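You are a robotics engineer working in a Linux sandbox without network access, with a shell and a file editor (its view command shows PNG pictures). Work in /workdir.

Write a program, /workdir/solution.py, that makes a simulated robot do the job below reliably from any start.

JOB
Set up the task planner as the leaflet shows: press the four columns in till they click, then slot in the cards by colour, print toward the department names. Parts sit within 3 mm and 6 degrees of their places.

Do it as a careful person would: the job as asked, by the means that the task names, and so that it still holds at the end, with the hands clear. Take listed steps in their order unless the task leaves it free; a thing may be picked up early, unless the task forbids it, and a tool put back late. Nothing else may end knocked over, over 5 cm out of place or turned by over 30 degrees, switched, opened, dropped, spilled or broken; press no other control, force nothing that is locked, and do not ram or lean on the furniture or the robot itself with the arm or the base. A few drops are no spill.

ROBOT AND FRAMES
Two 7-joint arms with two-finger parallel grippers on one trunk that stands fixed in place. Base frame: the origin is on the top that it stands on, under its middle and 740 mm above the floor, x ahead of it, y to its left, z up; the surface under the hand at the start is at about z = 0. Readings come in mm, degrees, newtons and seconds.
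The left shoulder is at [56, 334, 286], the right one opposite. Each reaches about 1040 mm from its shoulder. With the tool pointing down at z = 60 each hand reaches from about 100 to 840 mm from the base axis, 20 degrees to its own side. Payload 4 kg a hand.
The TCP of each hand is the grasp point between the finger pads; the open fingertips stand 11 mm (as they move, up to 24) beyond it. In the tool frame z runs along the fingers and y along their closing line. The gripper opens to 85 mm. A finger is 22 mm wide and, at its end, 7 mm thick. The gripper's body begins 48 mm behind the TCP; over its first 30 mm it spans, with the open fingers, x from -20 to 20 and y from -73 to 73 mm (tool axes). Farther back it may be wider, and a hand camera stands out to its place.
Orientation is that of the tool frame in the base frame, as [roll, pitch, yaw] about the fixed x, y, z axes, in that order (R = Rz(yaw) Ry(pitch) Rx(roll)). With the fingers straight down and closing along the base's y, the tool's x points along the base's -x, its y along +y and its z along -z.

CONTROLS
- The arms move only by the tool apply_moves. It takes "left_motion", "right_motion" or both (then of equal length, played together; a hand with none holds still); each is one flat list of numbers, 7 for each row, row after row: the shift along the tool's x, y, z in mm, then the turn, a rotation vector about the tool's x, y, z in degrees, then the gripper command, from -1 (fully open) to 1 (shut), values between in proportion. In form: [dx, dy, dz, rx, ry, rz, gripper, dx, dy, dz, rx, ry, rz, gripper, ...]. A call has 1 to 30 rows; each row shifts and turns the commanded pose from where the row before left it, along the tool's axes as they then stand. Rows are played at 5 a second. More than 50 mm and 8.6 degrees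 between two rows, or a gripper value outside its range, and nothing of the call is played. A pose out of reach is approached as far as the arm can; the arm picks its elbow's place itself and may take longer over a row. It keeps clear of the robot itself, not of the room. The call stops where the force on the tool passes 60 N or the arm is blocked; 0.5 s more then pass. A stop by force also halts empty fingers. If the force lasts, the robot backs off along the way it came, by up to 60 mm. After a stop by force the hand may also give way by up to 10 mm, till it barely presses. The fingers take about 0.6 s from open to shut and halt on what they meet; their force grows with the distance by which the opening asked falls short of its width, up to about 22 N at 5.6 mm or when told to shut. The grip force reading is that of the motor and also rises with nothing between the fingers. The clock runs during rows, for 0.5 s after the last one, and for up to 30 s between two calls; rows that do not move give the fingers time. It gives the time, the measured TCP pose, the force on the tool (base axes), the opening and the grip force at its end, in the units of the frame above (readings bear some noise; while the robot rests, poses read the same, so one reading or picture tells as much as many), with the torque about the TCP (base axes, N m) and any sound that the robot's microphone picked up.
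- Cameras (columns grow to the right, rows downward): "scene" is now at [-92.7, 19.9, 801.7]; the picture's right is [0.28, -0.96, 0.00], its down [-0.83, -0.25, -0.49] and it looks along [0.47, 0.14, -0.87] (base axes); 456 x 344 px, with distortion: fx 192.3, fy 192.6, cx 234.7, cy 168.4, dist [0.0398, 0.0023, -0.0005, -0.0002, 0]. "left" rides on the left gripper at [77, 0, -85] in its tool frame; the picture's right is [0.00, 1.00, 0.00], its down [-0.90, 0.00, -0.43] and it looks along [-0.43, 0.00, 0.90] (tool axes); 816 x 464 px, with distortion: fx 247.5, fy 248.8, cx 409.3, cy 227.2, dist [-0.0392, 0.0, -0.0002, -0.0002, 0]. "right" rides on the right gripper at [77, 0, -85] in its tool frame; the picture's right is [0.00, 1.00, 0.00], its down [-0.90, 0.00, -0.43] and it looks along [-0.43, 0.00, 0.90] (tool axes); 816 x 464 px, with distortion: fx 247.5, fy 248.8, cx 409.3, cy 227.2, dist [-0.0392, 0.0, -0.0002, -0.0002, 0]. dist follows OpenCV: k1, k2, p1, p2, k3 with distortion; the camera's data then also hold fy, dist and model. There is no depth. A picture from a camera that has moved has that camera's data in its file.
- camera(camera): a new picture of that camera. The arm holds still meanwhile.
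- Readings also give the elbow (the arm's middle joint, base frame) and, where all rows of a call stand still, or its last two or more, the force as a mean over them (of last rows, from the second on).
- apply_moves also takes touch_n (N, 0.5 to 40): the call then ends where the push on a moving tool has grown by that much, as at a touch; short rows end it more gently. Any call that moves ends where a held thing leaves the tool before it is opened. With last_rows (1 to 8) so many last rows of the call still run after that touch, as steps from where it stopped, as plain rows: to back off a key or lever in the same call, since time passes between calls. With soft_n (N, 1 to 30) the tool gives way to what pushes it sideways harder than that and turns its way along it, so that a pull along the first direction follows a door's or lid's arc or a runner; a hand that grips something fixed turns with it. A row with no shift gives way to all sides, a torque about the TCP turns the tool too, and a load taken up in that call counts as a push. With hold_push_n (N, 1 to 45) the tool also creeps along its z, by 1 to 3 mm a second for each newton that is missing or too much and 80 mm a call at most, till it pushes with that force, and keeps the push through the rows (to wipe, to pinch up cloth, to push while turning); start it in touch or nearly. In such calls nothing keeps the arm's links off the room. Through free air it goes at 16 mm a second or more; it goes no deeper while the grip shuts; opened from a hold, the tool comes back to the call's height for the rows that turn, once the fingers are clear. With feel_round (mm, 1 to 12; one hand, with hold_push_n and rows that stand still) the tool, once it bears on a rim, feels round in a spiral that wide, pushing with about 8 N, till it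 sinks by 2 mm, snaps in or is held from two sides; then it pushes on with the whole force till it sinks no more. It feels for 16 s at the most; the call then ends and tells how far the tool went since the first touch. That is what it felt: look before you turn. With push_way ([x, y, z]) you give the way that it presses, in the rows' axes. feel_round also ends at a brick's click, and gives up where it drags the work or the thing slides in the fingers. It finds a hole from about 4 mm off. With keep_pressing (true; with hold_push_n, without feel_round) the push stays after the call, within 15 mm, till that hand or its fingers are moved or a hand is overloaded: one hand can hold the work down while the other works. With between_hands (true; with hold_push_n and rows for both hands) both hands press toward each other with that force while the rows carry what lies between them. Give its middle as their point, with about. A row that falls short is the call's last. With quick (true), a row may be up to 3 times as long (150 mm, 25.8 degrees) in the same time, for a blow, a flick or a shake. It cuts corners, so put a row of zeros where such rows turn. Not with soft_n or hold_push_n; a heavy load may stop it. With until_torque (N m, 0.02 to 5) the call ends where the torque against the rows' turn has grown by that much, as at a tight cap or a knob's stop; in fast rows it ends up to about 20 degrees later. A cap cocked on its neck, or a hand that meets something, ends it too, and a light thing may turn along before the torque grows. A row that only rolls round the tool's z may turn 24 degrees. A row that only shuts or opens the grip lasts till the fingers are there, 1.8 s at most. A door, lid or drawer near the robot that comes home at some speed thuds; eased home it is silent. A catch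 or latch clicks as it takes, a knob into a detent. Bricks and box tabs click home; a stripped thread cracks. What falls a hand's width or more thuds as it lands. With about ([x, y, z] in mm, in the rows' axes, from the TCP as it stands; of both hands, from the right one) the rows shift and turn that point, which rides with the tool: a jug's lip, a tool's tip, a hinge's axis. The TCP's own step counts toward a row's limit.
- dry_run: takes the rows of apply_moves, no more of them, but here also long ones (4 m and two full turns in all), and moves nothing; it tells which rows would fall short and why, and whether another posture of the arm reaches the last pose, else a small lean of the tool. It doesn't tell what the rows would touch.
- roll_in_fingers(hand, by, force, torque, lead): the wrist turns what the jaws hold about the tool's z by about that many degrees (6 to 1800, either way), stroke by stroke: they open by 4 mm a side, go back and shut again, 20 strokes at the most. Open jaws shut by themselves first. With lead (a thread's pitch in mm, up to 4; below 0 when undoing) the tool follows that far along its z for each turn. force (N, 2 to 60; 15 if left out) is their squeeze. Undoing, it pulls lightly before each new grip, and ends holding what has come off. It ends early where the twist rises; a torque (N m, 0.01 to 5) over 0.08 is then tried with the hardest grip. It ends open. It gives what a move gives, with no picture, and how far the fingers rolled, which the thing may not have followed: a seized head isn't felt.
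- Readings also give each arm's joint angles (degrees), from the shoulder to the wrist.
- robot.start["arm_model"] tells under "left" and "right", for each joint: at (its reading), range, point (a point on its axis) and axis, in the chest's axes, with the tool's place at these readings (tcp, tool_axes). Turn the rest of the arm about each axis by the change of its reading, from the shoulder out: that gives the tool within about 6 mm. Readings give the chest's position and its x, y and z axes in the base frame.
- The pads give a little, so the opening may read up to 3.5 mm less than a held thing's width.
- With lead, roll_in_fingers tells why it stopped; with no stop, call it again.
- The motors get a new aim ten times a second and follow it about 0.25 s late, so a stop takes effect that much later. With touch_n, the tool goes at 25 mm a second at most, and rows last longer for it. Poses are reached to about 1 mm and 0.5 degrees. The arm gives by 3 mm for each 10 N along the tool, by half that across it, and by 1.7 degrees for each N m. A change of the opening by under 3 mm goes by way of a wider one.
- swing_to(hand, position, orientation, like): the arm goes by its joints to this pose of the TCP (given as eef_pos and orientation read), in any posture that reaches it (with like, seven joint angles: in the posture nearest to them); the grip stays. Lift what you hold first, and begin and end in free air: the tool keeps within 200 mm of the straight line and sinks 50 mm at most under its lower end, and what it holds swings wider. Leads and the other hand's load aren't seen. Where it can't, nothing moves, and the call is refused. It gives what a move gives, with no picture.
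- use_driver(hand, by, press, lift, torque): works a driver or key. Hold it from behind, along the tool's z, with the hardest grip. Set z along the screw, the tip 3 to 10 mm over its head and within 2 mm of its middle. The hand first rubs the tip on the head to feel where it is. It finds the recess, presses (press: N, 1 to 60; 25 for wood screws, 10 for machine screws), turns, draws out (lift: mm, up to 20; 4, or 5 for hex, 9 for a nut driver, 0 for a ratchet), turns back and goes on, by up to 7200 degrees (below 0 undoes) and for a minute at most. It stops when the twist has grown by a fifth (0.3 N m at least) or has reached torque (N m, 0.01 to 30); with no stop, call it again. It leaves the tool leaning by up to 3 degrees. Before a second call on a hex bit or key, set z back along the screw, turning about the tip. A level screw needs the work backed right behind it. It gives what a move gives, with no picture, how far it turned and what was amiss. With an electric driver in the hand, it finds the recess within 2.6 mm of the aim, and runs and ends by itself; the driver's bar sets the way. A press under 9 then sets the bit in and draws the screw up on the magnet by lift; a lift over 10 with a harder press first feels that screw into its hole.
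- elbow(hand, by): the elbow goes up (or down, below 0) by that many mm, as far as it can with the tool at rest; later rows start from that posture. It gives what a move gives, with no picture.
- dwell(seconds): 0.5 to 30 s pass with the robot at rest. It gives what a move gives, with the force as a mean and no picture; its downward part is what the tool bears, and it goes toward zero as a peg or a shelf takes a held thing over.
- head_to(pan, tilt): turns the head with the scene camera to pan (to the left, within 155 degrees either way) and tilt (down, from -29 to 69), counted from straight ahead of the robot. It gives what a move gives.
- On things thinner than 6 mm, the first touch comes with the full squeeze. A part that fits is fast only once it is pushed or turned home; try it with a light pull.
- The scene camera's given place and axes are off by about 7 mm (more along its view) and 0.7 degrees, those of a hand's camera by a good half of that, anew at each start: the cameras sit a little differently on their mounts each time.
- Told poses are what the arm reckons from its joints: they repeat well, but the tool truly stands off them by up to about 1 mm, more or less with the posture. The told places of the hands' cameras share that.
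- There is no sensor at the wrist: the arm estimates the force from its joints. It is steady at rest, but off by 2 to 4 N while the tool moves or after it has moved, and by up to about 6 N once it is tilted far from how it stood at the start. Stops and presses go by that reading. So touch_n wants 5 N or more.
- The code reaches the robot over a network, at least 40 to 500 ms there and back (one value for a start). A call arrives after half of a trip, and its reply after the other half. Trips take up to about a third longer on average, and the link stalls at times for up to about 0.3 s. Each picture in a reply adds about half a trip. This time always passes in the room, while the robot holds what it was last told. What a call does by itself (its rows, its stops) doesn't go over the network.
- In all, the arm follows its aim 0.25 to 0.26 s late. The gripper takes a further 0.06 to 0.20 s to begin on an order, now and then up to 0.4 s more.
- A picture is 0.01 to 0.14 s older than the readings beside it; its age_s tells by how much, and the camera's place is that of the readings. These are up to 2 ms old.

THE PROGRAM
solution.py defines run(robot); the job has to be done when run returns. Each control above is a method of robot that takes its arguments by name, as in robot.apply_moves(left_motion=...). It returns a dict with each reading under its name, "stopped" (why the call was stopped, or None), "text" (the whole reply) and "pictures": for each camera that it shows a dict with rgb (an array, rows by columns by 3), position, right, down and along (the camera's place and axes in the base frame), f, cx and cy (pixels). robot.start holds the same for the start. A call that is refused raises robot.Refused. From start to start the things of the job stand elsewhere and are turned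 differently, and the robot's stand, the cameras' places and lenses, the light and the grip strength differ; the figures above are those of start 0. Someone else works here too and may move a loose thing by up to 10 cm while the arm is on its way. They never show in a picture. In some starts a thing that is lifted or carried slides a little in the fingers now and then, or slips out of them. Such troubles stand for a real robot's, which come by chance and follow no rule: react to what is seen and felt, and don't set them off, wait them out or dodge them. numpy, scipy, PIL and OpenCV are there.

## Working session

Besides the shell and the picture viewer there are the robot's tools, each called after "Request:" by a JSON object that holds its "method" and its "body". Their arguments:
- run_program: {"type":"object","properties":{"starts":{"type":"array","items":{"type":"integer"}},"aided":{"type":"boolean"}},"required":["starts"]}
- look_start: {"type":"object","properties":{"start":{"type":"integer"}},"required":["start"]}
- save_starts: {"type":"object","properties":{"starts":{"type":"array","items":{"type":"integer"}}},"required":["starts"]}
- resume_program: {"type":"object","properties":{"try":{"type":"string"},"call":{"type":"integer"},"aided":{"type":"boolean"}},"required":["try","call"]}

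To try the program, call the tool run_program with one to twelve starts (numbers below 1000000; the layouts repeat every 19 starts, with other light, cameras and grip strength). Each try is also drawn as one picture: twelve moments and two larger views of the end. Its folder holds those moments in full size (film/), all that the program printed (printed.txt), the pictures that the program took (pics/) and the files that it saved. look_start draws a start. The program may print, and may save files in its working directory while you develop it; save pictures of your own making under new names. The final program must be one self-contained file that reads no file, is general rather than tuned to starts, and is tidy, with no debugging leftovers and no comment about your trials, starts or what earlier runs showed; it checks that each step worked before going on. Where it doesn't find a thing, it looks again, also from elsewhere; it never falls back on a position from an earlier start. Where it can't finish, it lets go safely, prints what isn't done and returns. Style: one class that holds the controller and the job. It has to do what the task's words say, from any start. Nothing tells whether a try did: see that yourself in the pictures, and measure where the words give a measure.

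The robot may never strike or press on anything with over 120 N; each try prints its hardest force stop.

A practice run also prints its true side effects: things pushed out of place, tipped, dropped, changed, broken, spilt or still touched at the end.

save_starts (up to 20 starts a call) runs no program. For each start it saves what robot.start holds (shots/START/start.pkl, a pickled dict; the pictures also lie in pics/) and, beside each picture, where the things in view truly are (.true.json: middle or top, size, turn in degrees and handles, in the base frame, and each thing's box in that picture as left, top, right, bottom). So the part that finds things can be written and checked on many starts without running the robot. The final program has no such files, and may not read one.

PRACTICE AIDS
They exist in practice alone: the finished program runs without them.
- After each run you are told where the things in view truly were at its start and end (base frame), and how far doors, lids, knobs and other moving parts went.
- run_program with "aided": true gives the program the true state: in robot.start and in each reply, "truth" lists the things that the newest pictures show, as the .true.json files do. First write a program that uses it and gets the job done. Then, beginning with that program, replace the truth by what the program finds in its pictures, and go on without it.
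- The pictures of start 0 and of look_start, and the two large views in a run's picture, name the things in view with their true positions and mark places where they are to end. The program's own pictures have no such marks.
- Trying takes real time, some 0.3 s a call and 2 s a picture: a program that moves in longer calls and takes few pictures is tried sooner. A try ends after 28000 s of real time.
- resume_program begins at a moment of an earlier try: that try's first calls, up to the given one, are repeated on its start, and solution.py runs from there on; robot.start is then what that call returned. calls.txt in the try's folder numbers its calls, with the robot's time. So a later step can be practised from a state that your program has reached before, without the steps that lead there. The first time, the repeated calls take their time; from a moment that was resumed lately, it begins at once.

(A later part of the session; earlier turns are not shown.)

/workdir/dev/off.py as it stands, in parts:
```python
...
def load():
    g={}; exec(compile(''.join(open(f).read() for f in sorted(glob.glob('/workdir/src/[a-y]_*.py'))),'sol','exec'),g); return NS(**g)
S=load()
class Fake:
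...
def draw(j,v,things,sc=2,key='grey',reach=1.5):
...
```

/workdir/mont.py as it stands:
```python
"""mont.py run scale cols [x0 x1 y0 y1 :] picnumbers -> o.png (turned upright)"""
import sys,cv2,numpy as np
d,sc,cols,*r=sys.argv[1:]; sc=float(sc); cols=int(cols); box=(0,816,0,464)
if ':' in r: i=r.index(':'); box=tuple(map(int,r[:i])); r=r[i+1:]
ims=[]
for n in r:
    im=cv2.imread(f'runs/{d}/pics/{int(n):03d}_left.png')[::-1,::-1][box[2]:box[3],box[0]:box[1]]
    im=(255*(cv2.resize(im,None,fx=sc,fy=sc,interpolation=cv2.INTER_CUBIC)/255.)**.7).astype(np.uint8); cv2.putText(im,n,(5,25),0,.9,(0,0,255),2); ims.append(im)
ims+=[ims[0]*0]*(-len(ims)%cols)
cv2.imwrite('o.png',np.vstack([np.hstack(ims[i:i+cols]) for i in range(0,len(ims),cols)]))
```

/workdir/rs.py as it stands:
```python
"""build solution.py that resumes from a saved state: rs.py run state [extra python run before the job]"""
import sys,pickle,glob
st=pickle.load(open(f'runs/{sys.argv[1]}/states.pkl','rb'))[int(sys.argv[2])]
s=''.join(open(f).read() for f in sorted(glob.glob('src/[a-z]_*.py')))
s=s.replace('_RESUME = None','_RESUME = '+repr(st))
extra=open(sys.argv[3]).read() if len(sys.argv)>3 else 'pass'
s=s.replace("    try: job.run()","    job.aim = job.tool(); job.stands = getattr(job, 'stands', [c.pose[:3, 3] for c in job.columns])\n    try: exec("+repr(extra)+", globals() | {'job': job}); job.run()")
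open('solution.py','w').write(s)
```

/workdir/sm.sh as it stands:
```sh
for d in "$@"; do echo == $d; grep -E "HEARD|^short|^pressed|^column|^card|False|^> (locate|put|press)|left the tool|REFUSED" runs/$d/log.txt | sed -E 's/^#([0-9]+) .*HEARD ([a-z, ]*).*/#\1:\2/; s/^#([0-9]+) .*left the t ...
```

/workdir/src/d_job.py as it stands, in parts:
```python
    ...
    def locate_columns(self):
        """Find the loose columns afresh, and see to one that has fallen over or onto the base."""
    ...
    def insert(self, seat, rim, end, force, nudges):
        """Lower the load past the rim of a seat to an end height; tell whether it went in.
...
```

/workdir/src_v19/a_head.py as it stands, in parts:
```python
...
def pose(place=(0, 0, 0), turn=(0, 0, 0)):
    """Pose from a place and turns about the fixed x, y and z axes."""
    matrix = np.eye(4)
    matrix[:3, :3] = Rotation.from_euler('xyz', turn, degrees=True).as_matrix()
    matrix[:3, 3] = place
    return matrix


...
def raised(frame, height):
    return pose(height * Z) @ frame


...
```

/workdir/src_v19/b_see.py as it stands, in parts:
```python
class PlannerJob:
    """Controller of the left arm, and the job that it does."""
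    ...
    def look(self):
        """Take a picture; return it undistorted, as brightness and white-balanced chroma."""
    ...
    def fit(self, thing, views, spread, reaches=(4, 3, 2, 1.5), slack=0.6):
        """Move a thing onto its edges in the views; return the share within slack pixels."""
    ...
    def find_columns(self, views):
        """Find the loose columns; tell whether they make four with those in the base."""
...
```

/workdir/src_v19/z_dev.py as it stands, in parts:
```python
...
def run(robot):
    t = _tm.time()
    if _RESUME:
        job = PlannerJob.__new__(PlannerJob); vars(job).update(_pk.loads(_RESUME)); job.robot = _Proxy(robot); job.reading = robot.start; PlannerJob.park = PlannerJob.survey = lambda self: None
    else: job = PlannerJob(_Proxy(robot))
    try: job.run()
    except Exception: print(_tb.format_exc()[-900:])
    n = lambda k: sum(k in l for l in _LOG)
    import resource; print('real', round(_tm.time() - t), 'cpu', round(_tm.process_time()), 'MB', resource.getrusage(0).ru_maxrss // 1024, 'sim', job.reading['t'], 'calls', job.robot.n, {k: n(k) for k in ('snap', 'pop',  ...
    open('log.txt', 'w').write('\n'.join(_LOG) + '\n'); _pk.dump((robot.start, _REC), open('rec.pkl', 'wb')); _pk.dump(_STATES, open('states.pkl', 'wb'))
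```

```bash
cd /workdir && sh sm.sh 030_start206 030_start208; sed -n '160,470p' runs/029_start208/calls.txt | awk '{printf "%s", substr($4,1,1)=="a"?".":(substr($4,1,1)=="s"?"s":" " $1 "c")}'; echo; ls runs/029_start208/pics | grep left.png | sed 's/_left.png//' | tr '\n' ' '; grep -c camera runs/029_start208/calls.txt; grep camera runs/029_start208/calls.txt | awk '{printf "%s ", $1}'
```

```text
== 030_start206
locate_cards | column 2 t10. #70:snap s0.1 | column 3 #92:snap s0.1 | column 1 #115:snap s0.0 #116:pop press_at #125:snap p-1.4T | column  t10. #147:snap s-0.2 press_at p-1.2T press_at p-1.1T press_at p-0.9T press_at p-1.1T | c03 t5. s17.4 p-1.1T | c13 s17.9 p-0.7T | c23 #237:LOST pick False s17.9 p-0.7T | c33 s17.8 p-1.1T | c02 t5. #291:LOST pick False s17.9 p-0.8T | c12 s18.8 p-0.9T | c22 s18.1 p-0.3T | c32 s18.2 p-0.2T | c01 s18.2 p-0.2T | c11 s18.3 p-0.6T | c21 s17.8 p-0.8T | c31 s17.3 p-0.4T | c0 s18.4 p-0.8T | c2 s18.0 p-0.6T | c3 s17.8 p-0.6T put_back 
== 030_start208
locate_cards | column 2 t30. #69:snap insert False put_back locate_planner locate_columns find_columns False [389.1 90. 7.3 -0.3 -0.8 -91.4] [420.9 358.8 4.2 -0.3 -0. -90.2] find_columns False [421.7 358.5 6.1 0.5 -0.1 -90.4] [ 428.9 536.3 4.2 3.1 -1.6 -149.7] [389.1 90. 7.3 -0.3 -0.8 -91.4] find_columns False [421.7 358.6 6.1 0.5 -0. -90.4] [ 428.9 536.3 4.2 3.1 -1.6 -149.7] [389.9 92.4 9.4 0.2 -0.4 -90.6] find_columns False [421.6 358.6 6. 0.4 -0. -90.4] [ 429.1 536.6 3.7 2.9 -1.6 -149.5] [389.9 92.4 9.4 0.2 -0.4 -90.6] find_fallen False False | column 1 sight False sight False locate_columns find_columns False [420.8 358.9 4.3 -0.4 -0.3 -90.3] find_columns False [421.6 358.5 6.2 0.4 -0.4 -90.6] [ 494.8 570.3 0.3 0.2 0.3 -119.3] find_columns False [421.6 358.9 6.3 0.4 -0. -90.5] [ 494.8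 570.3 0.3 0.2 0.3 -119.3] find_columns False [421.5 358.7 6.2 0.3 -0.2 -90.5] [ 494.8 570.4 0.2 0.2 0.4 -119.3] find_fallen False False | column 1 #135:snap s-0.1 #136:pop press_at #145:snap p-1.6T | column  pick False #158:LOST sight False locate_columns find_columns False find_columns False [ 508.7 588.6 0. 0.2 0.1 -105.9] find_columns False [ 508.7 588.6 0. 0.2 0.1 -105.9] find_columns False [ 508.8 588.6 -0. 0.3 0.2 -105.9] find_fallen False False | column  t-5. #196:snap s-0.7 #197:pop press_at #206:snap p-1.4T | column 3 #228:snap s-0.5 press_at p-1.7T press_at p-1.6T press_at p-1.5T press_at p-1.8T | c03 s17.8 p-1.1T | c13 s18.5 p-1.3T | c23 s18.1 p-1.5T | c33 s17.2 p-1.9T | c02 s18.3 p-0.9T | c12 s18.0 p-1.1T | c22 #409:LOST pick False s17.3 p-1.1T | c32 s17.5 p-0.9T | c01 s18.4 p-1.0T | c11 s18.3 p-1.1T | c21 s17.3 p-1.2T | c31 s17.7 p-1.1T | c0 s17.3 p-1.0T | c2 s18.2 p-1.4T | c3 s18.2 p-1.3T put_back 
..s. 164c.....s. 172c.....s. 180c.....s. 188c. 190c.........s. 202c......s. 211c. 213c.........s. 225c.....ss.... 237c...s. 243cs. 246cs. 249css. 253cs. 256cs. 259c..s. 264cs. 267cs. 270cs. 273cs. 276cs. 279cs. 282cs. 285c..s. 290c.....s. 298c. 300c..........s. 313c.....s. 321c. 323c.........s. 335c......s. 344c. 346c.........s. 358c......s. 367c. 369c.........s. 381c.....s. 389c. 391c.........s. 403c.....s. 411c. 413c..........s. 426c....... 434c......s. 443c. 445c.........s. 457c.....s. 465c. 467c...
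000 010 013 017 020 024 027 031 035 039 043 047 051 056 060 063 070 072 083 086 099 101 112 115 127 130 140 142 153 155 165 167 178 187 196 205 213 222 224 237 247 249 262 274 281 284 287 292 295 298 304 307 310 313 317 320 323 326 332 340 342 356 364 366 379 388 390 403 412 414 427 435 437 450 458 460 474 482 491 493 506 514 516 528 537 539 551 560 563 576 584 586 600 608 610 621 95
7 10 13 16 19 22 25 28 31 34 37 40 44 47 50 55 57 66 68 79 81 90 92 103 105 114 116 126 128 136 138 148 156 164 172 180 188 190 202 211 213 225 237 243 246 249 253 256 259 264 267 270 273 276 279 282 285 290 298 300 313 321 323 335 344 346 358 367 369 381 389 391 403 411 413 426 434 443 445 457 465 467 479 487 489 501 510 512 525 533 535 548 556 558 569 
```

```bash
cd /workdir && grep STATE runs/030_start206/log.txt | head -5; cat > x5.py <<'EOF'
job.pattern = {}; job.opening = 0
_sa = PlannerJob.set_aside
def once(self, column):
    _sa(self, column); raise RuntimeError('one attempt only')
PlannerJob.set_aside = once
job.locate_columns()
EOF
python3 rs.py 030_start206 $(grep STATE runs/030_start206/log.txt | sed -n 4p | cut -d' ' -f2) x5.py
```

```text
STATE 50
STATE 72
STATE 94
STATE 126
STATE 182
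```

Request:
{"method": "resume_program", "body": {"try": "029_start206", "call": 141}}

```text
start 206: the program ran to its end; ended at 578 s after 43 calls; force stops 0; side effects: none; picture: runs/031_start206/film.png
truly, at the start (base frame, mm): planner base middle [331.0, 114.0, 8.0], turned -8.0 degrees; red planner card middle [299.0, -176.0, 36.0], turned -88.0 degrees; yellow planner card middle [235.0, -248.0, 36.0], turned -88.0 degrees; blue planner card middle [363.0, -105.0, 36.0], turned -88.0 degrees; green planner card middle [268.0, -247.0, 36.0], turned -88.0 degrees; red planner card middle [231.0, -108.0, 36.0], turned -88.0 degrees; red planner card middle [332.0, -175.0, 36.0], turned -88.0 degrees; green planner card middle [367.0, -244.0, 36.0], turned -88.0 degrees; yellow planner card middle [264.0, -107.0, 36.0], turned -88.0 degrees; yellow planner card middle [301.0, -246.0, 36.0], turned -88.0 degrees; blue planner card middle [233.0, -178.0, 36.0], turned -88.0 degrees; green planner card middle [365.0, -175.0, 36.0], turned -88.0 degrees; green planner card middle [297.0, -106.0, 36.0], turned -88.0 degrees; blue planner card middle [334.0, -245.0, 36.0], turned -88.0 degrees; yellow planner card middle [266.0, -177.0, 36.0], turned -88.0 degrees; red planner card middle [330.0, -105.0, 36.0], turned -88.0 degrees
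truly, at the end (base frame, mm): planner base middle [331.0, 114.0, 8.0], turned -8.0 degrees; red planner card middle [299.0, -176.0, 36.0], turned -88.0 degrees; yellow planner card middle [235.0, -248.0, 36.0], turned -88.0 degrees; blue planner card middle [363.0, -105.0, 36.0], turned -88.0 degrees; green planner card middle [268.0, -247.0, 36.0], turned -88.0 degrees; red planner card middle [231.0, -108.0, 36.0], turned -88.0 degrees; red planner card middle [332.0, -175.0, 36.0], turned -88.0 degrees; green planner card middle [367.0, -244.0, 36.0], turned -88.0 degrees; yellow planner card middle [264.0, -107.0, 36.0], turned -88.0 degrees; yellow planner card middle [301.0, -246.0, 36.0], turned -88.0 degrees; blue planner card middle [233.0, -178.0, 36.0], turned -88.0 degrees; green planner card middle [365.0, -175.0, 36.0], turned -88.0 degrees; green planner card middle [297.0, -106.0, 36.0], turned -88.0 degrees; blue planner card middle [334.0, -245.0, 36.0], turned -88.0 degrees; yellow planner card middle [266.0, -177.0, 36.0], turned -88.0 degrees; red planner card middle [330.0, -105.0, 36.0], turned -88.0 degrees
tern = {}; job.opening = 0\n_sa = PlannerJob.set_aside\ndef once(self, column):\n    _sa(self, column); raise RuntimeError('one attempt only')\nPlannerJob.set_aside = once\njob.locate_columns()\n", globals() | {'job': job}); job.run()
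         ~~~~^^^^^^^^^^^^^^^^^^^^^^^^^^^^^^^^^^^^^^^^^^^^^^^^^^^^^^^^^^^^^^^^^^^^^^^^^^^^^^^^^^^^^^^^^^^^^^^^^^^^^^^^^^^^^^^^^^^^^^^^^^^^^^^^^^^^^^^^^^^^^^^^^^^^^^^^^^^^^^^^^^^^^^^^^^^^^^^^^^^^^^^^^^^^^^^^^^^^^^^^^^^^^^^^^^^^^^^^^^^^^^^^^^^^^^^^
  File "<string>", line 6, in <module>
  File "solution.py", line 1379, in g
    r = f(self, *a, **k)
  File "solution.py", line 1000, in locate_columns
    self.search(self.account_for_columns, [], middle, 'loose columns')
    ~~~~~~~~~~~^^^^^^^^^^^^^^^^^^^^^^^^^^^^^^^^^^^^^^^^^^^^^^^^^^^^^^^
  File "solution.py", line 944, in search
    raise RuntimeError(f'{what} not found')
RuntimeError: loose columns not found

real 214 cpu 91 MB 232 sim 576.8 calls 43 {'left the tool': 1, 'locate_': 1}
```

```bash
cd /workdir && cut -c1-170 runs/031_start206/log.txt | grep -vE "apply|swing" | head -70 | sed 's/  */ /g'; grep -E "calibrate|^column" runs/030_start206/log.txt | cut -c1-220; ls runs/031_start206/pics | grep png | tr '\n' ' '
```

```text
> locate_columns
#4 camera 
< find_columns False
#7 camera 
< find_columns False
#10 camera 
< find_columns False
#13 camera 
< find_columns False
 fit grey 0.20 [ 0.4 2.6 -0.2 1.6 -0.1 0.3]
 fit grey 0.22 [-0.6 -0.3 -1.8 0.3 -0.1 0.1]
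 fit grey 0.33 [-4. 0.9 -2.2 -0.8 -2.2 0.1]
 fit grey 0.22 [ 0.4 2. 0. -0.1 0.1 0.1]
 fit grey 0.14 [-0.5 0.4 -1.6 -0.5 0.4 0.3]
 fit grey 0.14 [-0.9 -0. -2.4 -0.1 -0.8 0.2]
 fit grey 0.21 [-1.3 -3. -1.2 -5.9 0.1 -0.4]
 fit grey 0.18 [ 0.7 -1.9 -7.9 -1.6 0.3 -1.1]
< find_fallen False False
#16 camera 
< find_columns False
 fit grey 0.22 [ 0.5 -0.1 -1.4 -0. 0.2 0. ]
 fit grey 0.13 [-0.6 0.1 -1.3 -1.9 -0.8 1.6]
 fit grey 0.14 [ 0.5 0.6 -0.5 1.4 -0.2 0.5]
 fit grey 0.12 [-0.1 2.4 -0.4 0.8 -0.5 -1.2]
 fit grey 0.35 [-2.7 1.4 -2.4 -0.8 -5.2 0.3]
 fit grey 0.16 [-0.5 2.1 -0.6 -0.6 -0.4 0.2]
 fit grey 0.16 [ 0.4 -2.3 -0.5 -1.3 -2.5 -0.6]
 fit grey 0.18 [ 0.8 -0.2 -6.7 -1.7 0.3 -1. ]
< find_fallen False False
#19 camera 
< find_columns False
 fit grey 0.12 [-0.1 -2.2 -1.3 -0.1 0. 0.5]
 fit grey 0.16 [-0.8 0.3 -3.7 -0.2 -0.2 0.7]
 fit grey 0.12 [-1.2 2.4 0.7 1.9 -0. -0.2]
 fit grey 0.11 [ 0.2 -0.9 -0.2 -0.1 0.2 -0. ]
 fit grey 0.14 [ 0.2 -1.1 -0.2 1.5 -0.1 0.4]
 fit grey 0.24 [-2.1 0.2 2.6 -1.9 0.8 0.2]
 fit grey 0.11 [-0.7 1.7 -0.9 -0.2 -0.2 -1.5]
 fit grey 0.14 [-0.6 0.3 0.3 -1.1 -0.3 -0.8]
< find_fallen False False
#22 camera 
< find_columns False
 fit grey 0.15 [-1.4 0.2 -0.4 -1.8 0.3 0.5]
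 fit grey 0.23 [-0.2 0.7 -0.3 -2.5 -2.4 -1.1]
 fit grey 0.16 [-0.2 -2.8 1.5 -1.4 -2.4 -0.5]
 fit grey 0.10 [-0.2 2.6 -0.1 0.8 -0.5 -1.2]
 fit grey 0.24 [-0.8 -1.4 -1.9 1. 2.5 0.9]
 fit grey 0.08 [ 0.2 -2.6 -1. 1.6 0. 0.4]
 fit grey 0.11 [ 0.5 1.7 -0.4 -0. 0.2 -0.1]
 fit grey 0.20 [-2.9 4.5 -2. 5. -1.6 -1. ]
< find_fallen False False
#25 camera 
< find_columns False
 fit grey 0.14 [ 0.3 -2.4 0.5 -1.5 -1.9 -0.4]
 fit grey 0.10 [ 0.3 1. -2.1 1.3 -0.3 0.6]
 fit grey 0.11 [ 1.2 3.6 -2.6 2.4 -0.2 0.3]
 fit grey 0.10 [ 0.9 2.5 -2.5 -0.6 0.7 -0.5]
 fit grey 0.33 [-9.3 1.9 -2.7 -0.8 -3.6 0.9]
 fit grey 0.15 [-1.6 -2.5 -2. -1.8 0.5 0.4]
 fit grey 0.11 [ 0.5 0.3 -0.9 -0.2 0. 0. ]
 fit grey 0.20 [-2.6 4.3 2. 0.4 -1.2 -0.6]
< find_fallen False False
#28 camera 
< find_columns False
 fit grey 0.13 [-0.1 -0.2 0.6 -1.4 -2.4 -0.5]
 fit grey 0.10 [ 0.2 -0.6 -2.5 1.4 -0.2 0.5]
 fit grey 0.11 [ 2.5 5.1 -1.4 -0.7 0.8 -0.5]
 fit grey 0.10 [-1.2 2.2 3. 0.6 -4.3 -1.6]
 fit grey 0.13 [-6.5 3.7 -4.1 -1.9 0. -0.6]
 fit grey 0.10 [-0.6 1.5 -2.2 -0.3 -0.1 -1.9]
< calibrate True [ 1.3  3.1  4.3 -0.3  0.3  0.1] [331.1 127.7  -0.    0.    0.   -7.8]
column 2 [265.5 374.2   5.8  -0.1   0.2 -94.5] [  -0.    12.4   63.1 -180.    10.    90. ]
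column 3 [409.5 361.9   6.    0.1  -0.  -94.9] [  -0.     9.    63.4 -180.     0.    90. ]
column 1 [ 447.3  531.     3.2   -0.    -6.7 -107.4] [ -0.    9.   63.4 180.    0.  -90. ]
column 0 [246.4 478.1   6.2   0.    0.1 170.4] [ -0.    5.6  63.1 180.   10.  -90. ]
177_left.png 181_left.png 185_left.png 188_left.png 192_left.png 195_left.png 199_left.png 202_left.png 206_left.png 209_left.png 213_left.png 216_left.png 220_left.png 223_left.png 227_left.png 
```

```bash
cd /workdir && head -4 runs/031_start206/log.txt | cut -c1-260; python3 mont.py 031_start206 0.66 3 177 181 185 188 192 195; sed -i "s/print(_tb.format_exc()\[-900:\])/print(_tb.format_exc()[-300:])/" src/z_dev.py; python3 rs.py 030_start206 126 x5.py
```

```text
> locate_columns
#1 swing 0  t 356.90 [256.9 172.1 208.9] F [ 0.4 -0.6  0.3] o 0.00 J [ 36   5 -10 122   7  59  29]  STOP stopped (left hand): the held thing left the tool; the commanded pose is now the measured one
#2 swing 0  t 360.10 [335.4 333.4 258.3] F [-0.8  1.2  1.9] o 0.00 J [ 11  -1  12 117   0  64   1]  
#3 apply 2  t 361.50 [335.4 333.1 258.1] F [-0.7  1.2  2.1] o 0.00   
```

View /workdir/o.png

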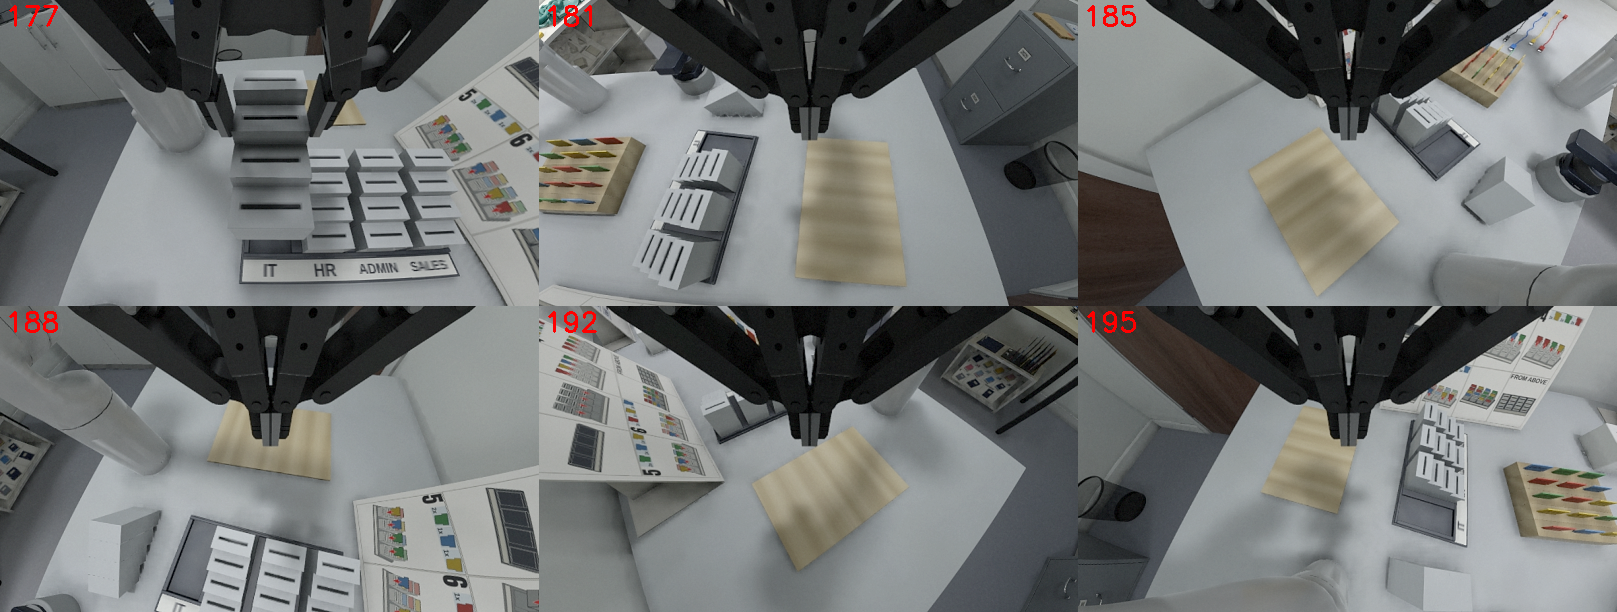

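Request:
{"method": "resume_program", "body": {"try": "029_start206", "call": 146}}

```text
start 206: the program ran to its end; ended at 579 s after 42 calls; force stops 0; side effects: planner column3 is still touched; picture: runs/032_start206/film.png
truly, at the start (base frame, mm): planner base middle [331.0, 114.0, 8.0], turned -8.0 degrees; red planner card middle [299.0, -176.0, 36.0], turned -88.0 degrees; yellow planner card middle [235.0, -248.0, 36.0], turned -88.0 degrees; blue planner card middle [363.0, -105.0, 36.0], turned -88.0 degrees; green planner card middle [268.0, -247.0, 36.0], turned -88.0 degrees; red planner card middle [231.0, -108.0, 36.0], turned -88.0 degrees; red planner card middle [332.0, -175.0, 36.0], turned -88.0 degrees; green planner card middle [367.0, -244.0, 36.0], turned -88.0 degrees; yellow planner card middle [264.0, -107.0, 36.0], turned -88.0 degrees; yellow planner card middle [301.0, -246.0, 36.0], turned -88.0 degrees; blue planner card middle [233.0, -178.0, 36.0], turned -88.0 degrees; green planner card middle [365.0, -175.0, 36.0], turned -88.0 degrees; green planner card middle [297.0, -106.0, 36.0], turned -88.0 degrees; blue planner card middle [334.0, -245.0, 36.0], turned -88.0 degrees; yellow planner card middle [266.0, -177.0, 36.0], turned -88.0 degrees; red planner card middle [330.0, -105.0, 36.0], turned -88.0 degrees
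truly, at the end (base frame, mm): planner base middle [331.0, 114.0, 8.0], turned -8.0 degrees; red planner card middle [299.0, -176.0, 36.0], turned -88.0 degrees; yellow planner card middle [235.0, -248.0, 36.0], turned -88.0 degrees; blue planner card middle [363.0, -105.0, 36.0], turned -88.0 degrees; green planner card middle [268.0, -247.0, 36.0], turned -88.0 degrees; red planner card middle [231.0, -108.0, 36.0], turned -88.0 degrees; red planner card middle [332.0, -175.0, 36.0], turned -88.0 degrees; green planner card middle [367.0, -244.0, 36.0], turned -88.0 degrees; yellow planner card middle [264.0, -107.0, 36.0], turned -88.0 degrees; yellow planner card middle [301.0, -246.0, 36.0], turned -88.0 degrees; blue planner card middle [233.0, -178.0, 36.0], turned -88.0 degrees; green planner card middle [365.0, -175.0, 36.0], turned -88.0 degrees; green planner card middle [297.0, -106.0, 36.0], turned -88.0 degrees; blue planner card middle [334.0, -245.0, 36.0], turned -88.0 degrees; yellow planner card middle [266.0, -177.0, 36.0], turned -88.0 degrees; red planner card middle [330.0, -105.0, 36.0], turned -88.0 degrees
py", line 1000, in locate_columns
    self.search(self.account_for_columns, [], middle, 'loose columns')
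    ~~~~~~~~~~~^^^^^^^^^^^^^^^^^^^^^^^^^^^^^^^^^^^^^^^^^^^^^^^^^^^^^^^
  File "solution.py", line 944, in search
    raise RuntimeError(f'{what} not found')
RuntimeError: loose columns not found

real 271 cpu 80 MB 231 sim 578.2 calls 42 {'locate_': 1}
```

```bash
cd /workdir && paste -d: <(grep camera runs/029_start206/calls.txt | awk '{print $1}') <(ls runs/029_start206/pics | grep left.png | grep -v ^000 | sed 's/_left.png//') | tail -40 | tr '\n' ' '; echo; head -5 runs/032_start206/log.txt | cut -c1-260; ls runs/032_start206/pics | grep png | head -3;  python3 mont.py 032_start206 0.6 2 $(ls runs/032_start206/pics | grep left.png | head -2 | sed 's/_left.png//')
```

```text
89:116 99:128 101:130 109:140 111:142 122:155 130:164 132:166 141:176 146:182 149:185 152:189 155:192 158:195 161:199 166:204 168:206 175:214 177:216 185:224 188:228 191:231 196:237 198:239 205:246 207:248 214:256 217:259 220:262 225:268 227:270 234:277 236:279 243:287 246:290 249:293 254:299 256:301 264:309 266:311 
> locate_columns
#1 swing 0  t 372.30 [335.  333.3 257.8] F [-0.3  0.2 -0.7] o 56.10 J [  3  -1   4 117   0  64   1]  
#2 apply 2  t 373.60 [335.1 333.4 258.2] F [-0.5  0.1 -1.2] o 56.10   
#3 camera 
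< find_columns False
184_left.png
188_left.png
191_left.png
```

View /workdir/o.png

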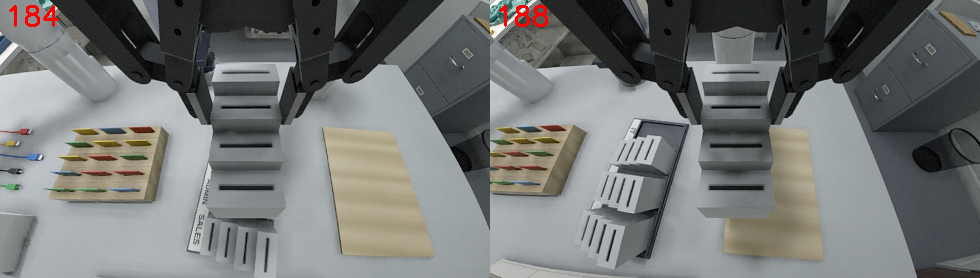

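```bash
cd /workdir && cat >> dev/off.py <<'EOF'
def state(run,n):
    j=S.PlannerJob.__new__(S.PlannerJob); vars(j).update(pickle.loads(pickle.load(open(f'/workdir/runs/{run}/states.pkl','rb'))[n])); j.robot=Fake(None); j.reading={}; return j
def raw_view(j,run,n,opening):
    f=f'/workdir/runs/{run}/pics/{n:03d}_left'; p=json.load(open(f+'.json')); p['rgb']=cv2.imread(f+'.png')[...,::-1].copy()
    j.robot.pic=p; j.reading=dict(left_opening=opening,left_eef_pos=np.zeros(3)); o,a=list(j.offsets),j.aim; v=j.look(); j.offsets,j.aim=o,a; v.rgb=p['rgb']; return v
def six(T): return np.r_[T[:3,3],S.Rotation.from_matrix(T[:3,:3]).as_euler('xyz',degrees=True)].round(1)
EOF
cat > t62.py <<'EOF'
import sys; sys.path.insert(0,'dev')
from off import *
j=state('030_start206',126); print(j.filled)
vs=[raw_view(j,'029_start206',n,0) for n in (185,189,192,195,199)]
for k in range(1,6):
    r=j.find_columns(vs[:k]); print(k,r,[six(S.inv(j.planner.pose)@c.pose) for c in j.columns])
c=j.columns[0]; start=c.pose
close=[raw_view(j,'029_start206',n,74) for n in (204,206)]
for s in (-1,0,1):
    c.pose=start@S.pose((0,29*s,14*s)); a=j.fit(c,vs,(6,6,3,2,2,4),(5,3,2,1.5))
    print(s,round(a,2),[round(j.fit(c,[v],(2,2,1,1,1,1)),2) for v in vs+close],six(S.inv(j.planner.pose)@c.pose))
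EOF
python3 t62.py
```

```text
[2, 3, 1]
1 True [array([-118.6,   -4.2,    4.7,   -1.4,    0.2,    4.7])]
2 True [array([-108.3,   -0.5,   10.8,    0. ,    0.9,    3.5])]
3 True [array([-109.1,   -0.4,   10.6,    0.2,    2.7,    4.8])]
4 True [array([-109.1,   -0.4,   10.6,    0.2,    2.7,    4.8])]
5 True [array([-108.1,   -0.3,   10.7,    0.2,    1.7,    4.3])]
-1 0.46 [np.float64(0.7), np.float64(0.37), np.float64(0.54), np.float64(0.5), np.float64(0.72), np.float64(0.54), np.float64(0.49)] [-113.6  -28.7   -0.6    0.6    3.5    3.2]
0 0.61 [np.float64(0.85), np.float64(0.79), np.float64(0.65), np.float64(0.67), np.float64(0.9), np.float64(0.9), np.float64(0.85)] [-122.4   -0.7   13.4    0.    10.6    1.7]
1 0.53 [np.float64(0.66), np.float64(0.77), np.float64(0.62), np.float64(0.63), np.float64(0.73), np.float64(0.66), np.float64(0.63)] [-119.9   28.2   27.2   -0.1   10.1    1.5]
```

```bash
cd /workdir && cat > t63.py <<'EOF'
import sys; sys.path.insert(0,'dev')
from off import *
j=state('030_start206',126)
R='029_start206'
vs=[raw_view(j,R,n,0) for n in (182,185,189,192,195,199,224,228,231)]
close=[raw_view(j,R,n,74) for n in (204,206)]
j.find_columns(vs[:2]); c=j.columns[0]
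P=j.planner.pose
best=[]
for x,z,roll,yaw in S.product((-122,-110),(9,14),(-8,0,10),(0,6)):
    c.pose=P@S.pose((x,0,z),(0,roll,yaw)); a=j.fit(c,vs+close,(6,6,3,4,6,4),(5,3,2,1.5)); best.append((round(a,2),six(S.inv(P)@c.pose),c.pose))
best.sort(key=lambda b:-b[0])
for b in best[::4]: print(b[:2])
c.pose=best[0][2]
for n in (204,206,214,216,237,239,268,270,299,301):
    v=raw_view(j,R,n,74); print(n,six(S.inv(c.pose)@v.tool), six(S.inv(c.pose)@S.raised(v.tool,-50 if n in(206,216,239,270,301) else -90)))
for k in (1,2,3): r=j.find_columns(vs[6:6+k]); print(k,r,[six(S.inv(j.planner.pose)@c.pose) for c in j.columns])
j.columns=[c]
cv2.imwrite('o.png',np.hstack([draw(j,v,[c],sc=2)[150:850,450:1250] for v in (close[1],vs[4])]))
EOF
python3 t63.py
```

```text
(np.float64(0.87), array([-123.2,   -0.7,   13.2,   -0. ,   11.1,    1.9]))
(np.float64(0.87), array([-123.2,   -0.7,   13.2,   -0. ,   11.1,    1.9]))
(np.float64(0.73), array([-123.1,   -0.6,   13.3,    0. ,   10.7,    2.1]))
(np.float64(0.59), array([-112. ,   -0.3,   11.1,   -0. ,   10.6,    2. ]))
(np.float64(0.55), array([-114.6,   -0.2,   12. ,    0.2,    5.2,    3.6]))
(np.float64(0.38), array([-121.9,   -0.8,   13.9,   -0.2,   -3.1,    4. ]))
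204 [ -17.1    0.6  152.7 -179.6   -1.2   -0.5] [   0.1    0.5   64.3 -179.6   -1.2   -0.5]
206 [  -9.3    0.4  112.7 -179.8   -0.7   -0.5] [   0.3    0.3   63.7 -179.8   -0.7   -0.5]
214 [-17.8   0.  151.  179.9  -0.2  -0.1] [ -0.5  -0.1  62.7 179.9  -0.2  -0.1]
216 [ -9.7   0.  111.6 180.   -0.2  -0.1] [ -0.1  -0.1  62.5 180.   -0.2  -0.1]
237 [ -17.4    0.6  152.6 -179.9   -1.5   -0.2] [  -0.1    0.4   64.3 -179.9   -1.5   -0.2]
239 [ -9.5  -0.  112.1 179.9  -0.4  -0.4] [  0.1  -0.1  63.1 179.9  -0.4  -0.4]
268 [ -16.6    0.4  152.9 -179.6   -1.7   -0.8] [   0.7    0.3   64.5 -179.6   -1.7   -0.8]
270 [ -9.8  -0.2 112.2 180.   -0.7  -0.4] [ -0.2  -0.3  63.2 180.   -0.7  -0.4]
299 [ -17.4   -0.2  152.3 -179.6   -2.3   -0.5] [  -0.1   -0.3   63.9 -179.6   -2.3   -0.5]
301 [ -9.4   0.3 112.3 179.8  -0.5  -0.4] [  0.2   0.2  63.2 179.8  -0.5  -0.4]
1 False []
2 False []
3 True [array([-121.5,   -0.4,   13.3,   -0.2,    9.5,    1.4])]
```

View /workdir/o.png

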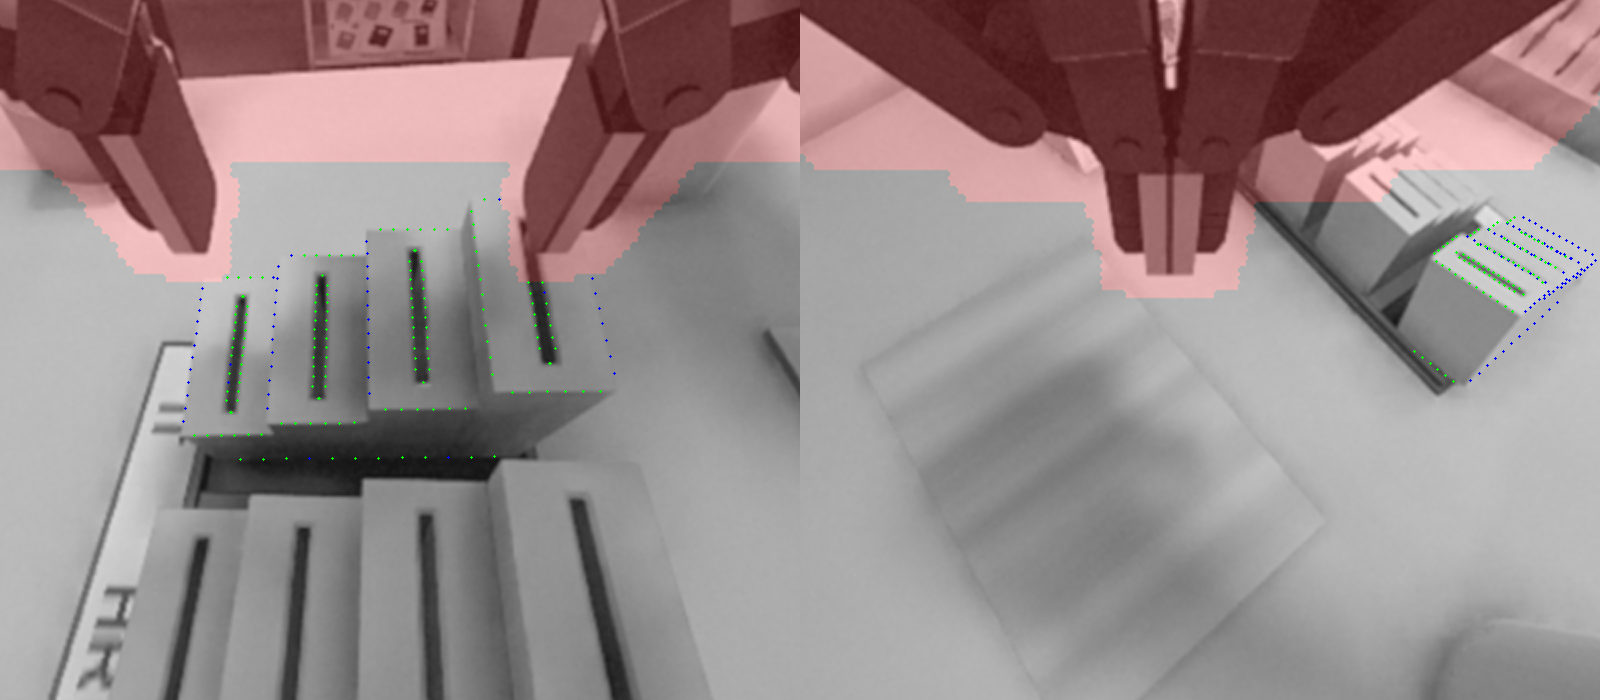

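```bash
cd /workdir && cat t47.py | head -40; cat > t64.py <<'EOF'
import sys; sys.path.insert(0,'dev')
from off import *
j=state('030_start206',126)
R='029_start206'; P=j.planner.pose; M=j.mount
rounds=[[raw_view(j,R,n,o) for n in ns] for ns,o in (((185,189,192,195,199),0),((224,228,231),74),((256,259,262),74),((287,290,293),74))]
rng=np.random.default_rng(0)
for k in range(4):
    j.mount=M@S.pose(rng.normal(0,.15,3),rng.normal(0,.04,3))
    for vs in rounds:
        for n in range(1,len(vs)+1):
            if j.find_columns(vs[:n]): break
        print(k,n,[six(S.inv(P)@c.pose) for c in j.columns])
EOF
python3 t64.py
```

```text
"""find_cards / find_columns on recorded surveys"""
import sys; sys.path.insert(0,'dev')
from off import *
names=sys.argv[1:] or [os.path.basename(d) for d in sorted(glob.glob('runs/01[4-9]_*')) if os.path.exists(d+'/rec.pkl')]
for name in names:
    r=Run(name); j=r.j; T=[t for t in r.start['truth'] if 'card' in t['name']]
    a=r.find('> locate_cards')[0]; b=[k for k in r.find('< find_cards') if k>a][0]
    f=j.fit; got=[]
    def fit(t,v,*a,**k):
        s=f(t,v,*a,**k); got.append((s,t)); return s
    j.fit=fit
    V=[r.view(n) for n in r.cams_between(a,b)]; j.find_cards(V)
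    ok=lambda c:min(np.linalg.norm(c.pose[:2,3]-t['centre'][:2])+99*(c.colour not in t['name']) for t in T)<8
    print(name,len(j.cards),'true min %.2f'%min(s for s,c in got if ok(c)),'false',[round(s,2) for s,c in got if not ok(c)],end=' | ')
    V=[r.view(n) for n in r.cams[:10]]; got.clear(); t0=time.time(); res=j.find_columns(V); t0=time.time()-t0
    ref=[l for l in r.log if l.startswith('< find_columns')][0]; ref=[np.array(x.split(),float) for x in re.findall(r'\[([^\]]*)\]',ref)]
    d=[min((np.linalg.norm(inv[:3,3]),np.linalg.norm(S.turn_between(np.eye(4),inv))) for inv in (np.linalg.inv(S.pose(p[:3],p[3:]))@c.pose for p in ref)) for c in j.columns]
    near=lambda c:any(S.distance(c.pose,o.pose)<10 and c.pose[:3,0]@o.pose[:3,0]>.9 for o in j.columns)
    print(res,len(got),'%.1fs'%t0,[round(float(s),2) for s,c in got if any(c is o for o in j.columns)],'false max %.2f'%max([0]+[s for s,c in got if not near(c)]),np.round(d,1).tolist(),flush=True)
0 1 [array([-118.7,   -4.3,    4.7,   -1.4,    0.2,    4.7])]
0 3 [array([-123.4,  -29.2,   -0.2,    0. ,    9.8,    1.4])]
0 3 [array([-121.2,  -28.9,   -0.2,    0.3,    8.4,    1.5])]
0 3 [array([-123.2,  -29.4,   -0.5,    0.1,    9.9,    1.4])]
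1 1 [array([-118.2,   -4.6,    4.7,   -1.5,    0. ,    4.8])]
1 3 [array([-123.2,  -28.5,    0.7,    0.2,    9.8,    1.4])]
1 3 [array([-122.2,  -28.3,    0.8,    0.4,    9.3,    1.3])]
1 3 [array([-123.2,  -28.7,    0.4,    0.3,   10. ,    1.4])]
2 1 [array([-118.8,   -4.8,    4.7,   -1.5,    0.2,    4.7])]
2 3 [array([-122.3,  -28.9,    0.1,    0.1,    9.3,    1.3])]
2 3 [array([-121.1,  -29.2,   -0.6,    0.1,    8.4,    1.5])]
2 3 [array([-121.3,  -29.4,   -0.7,    0.1,    8.6,    1.5])]
3 1 [array([-118.8,   -4.2,    4.7,   -1.4,    0.2,    4.7])]
3 3 [array([-123.3,  -29.5,   -0.3,   -0.1,    9.7,    1.5])]
3 3 [array([-121. ,  -29.2,   -0.3,    0.2,    8.1,    1.7])]
3 3 [array([-123.5,  -29.8,   -0.6,   -0. ,   10. ,    1.4])]
```

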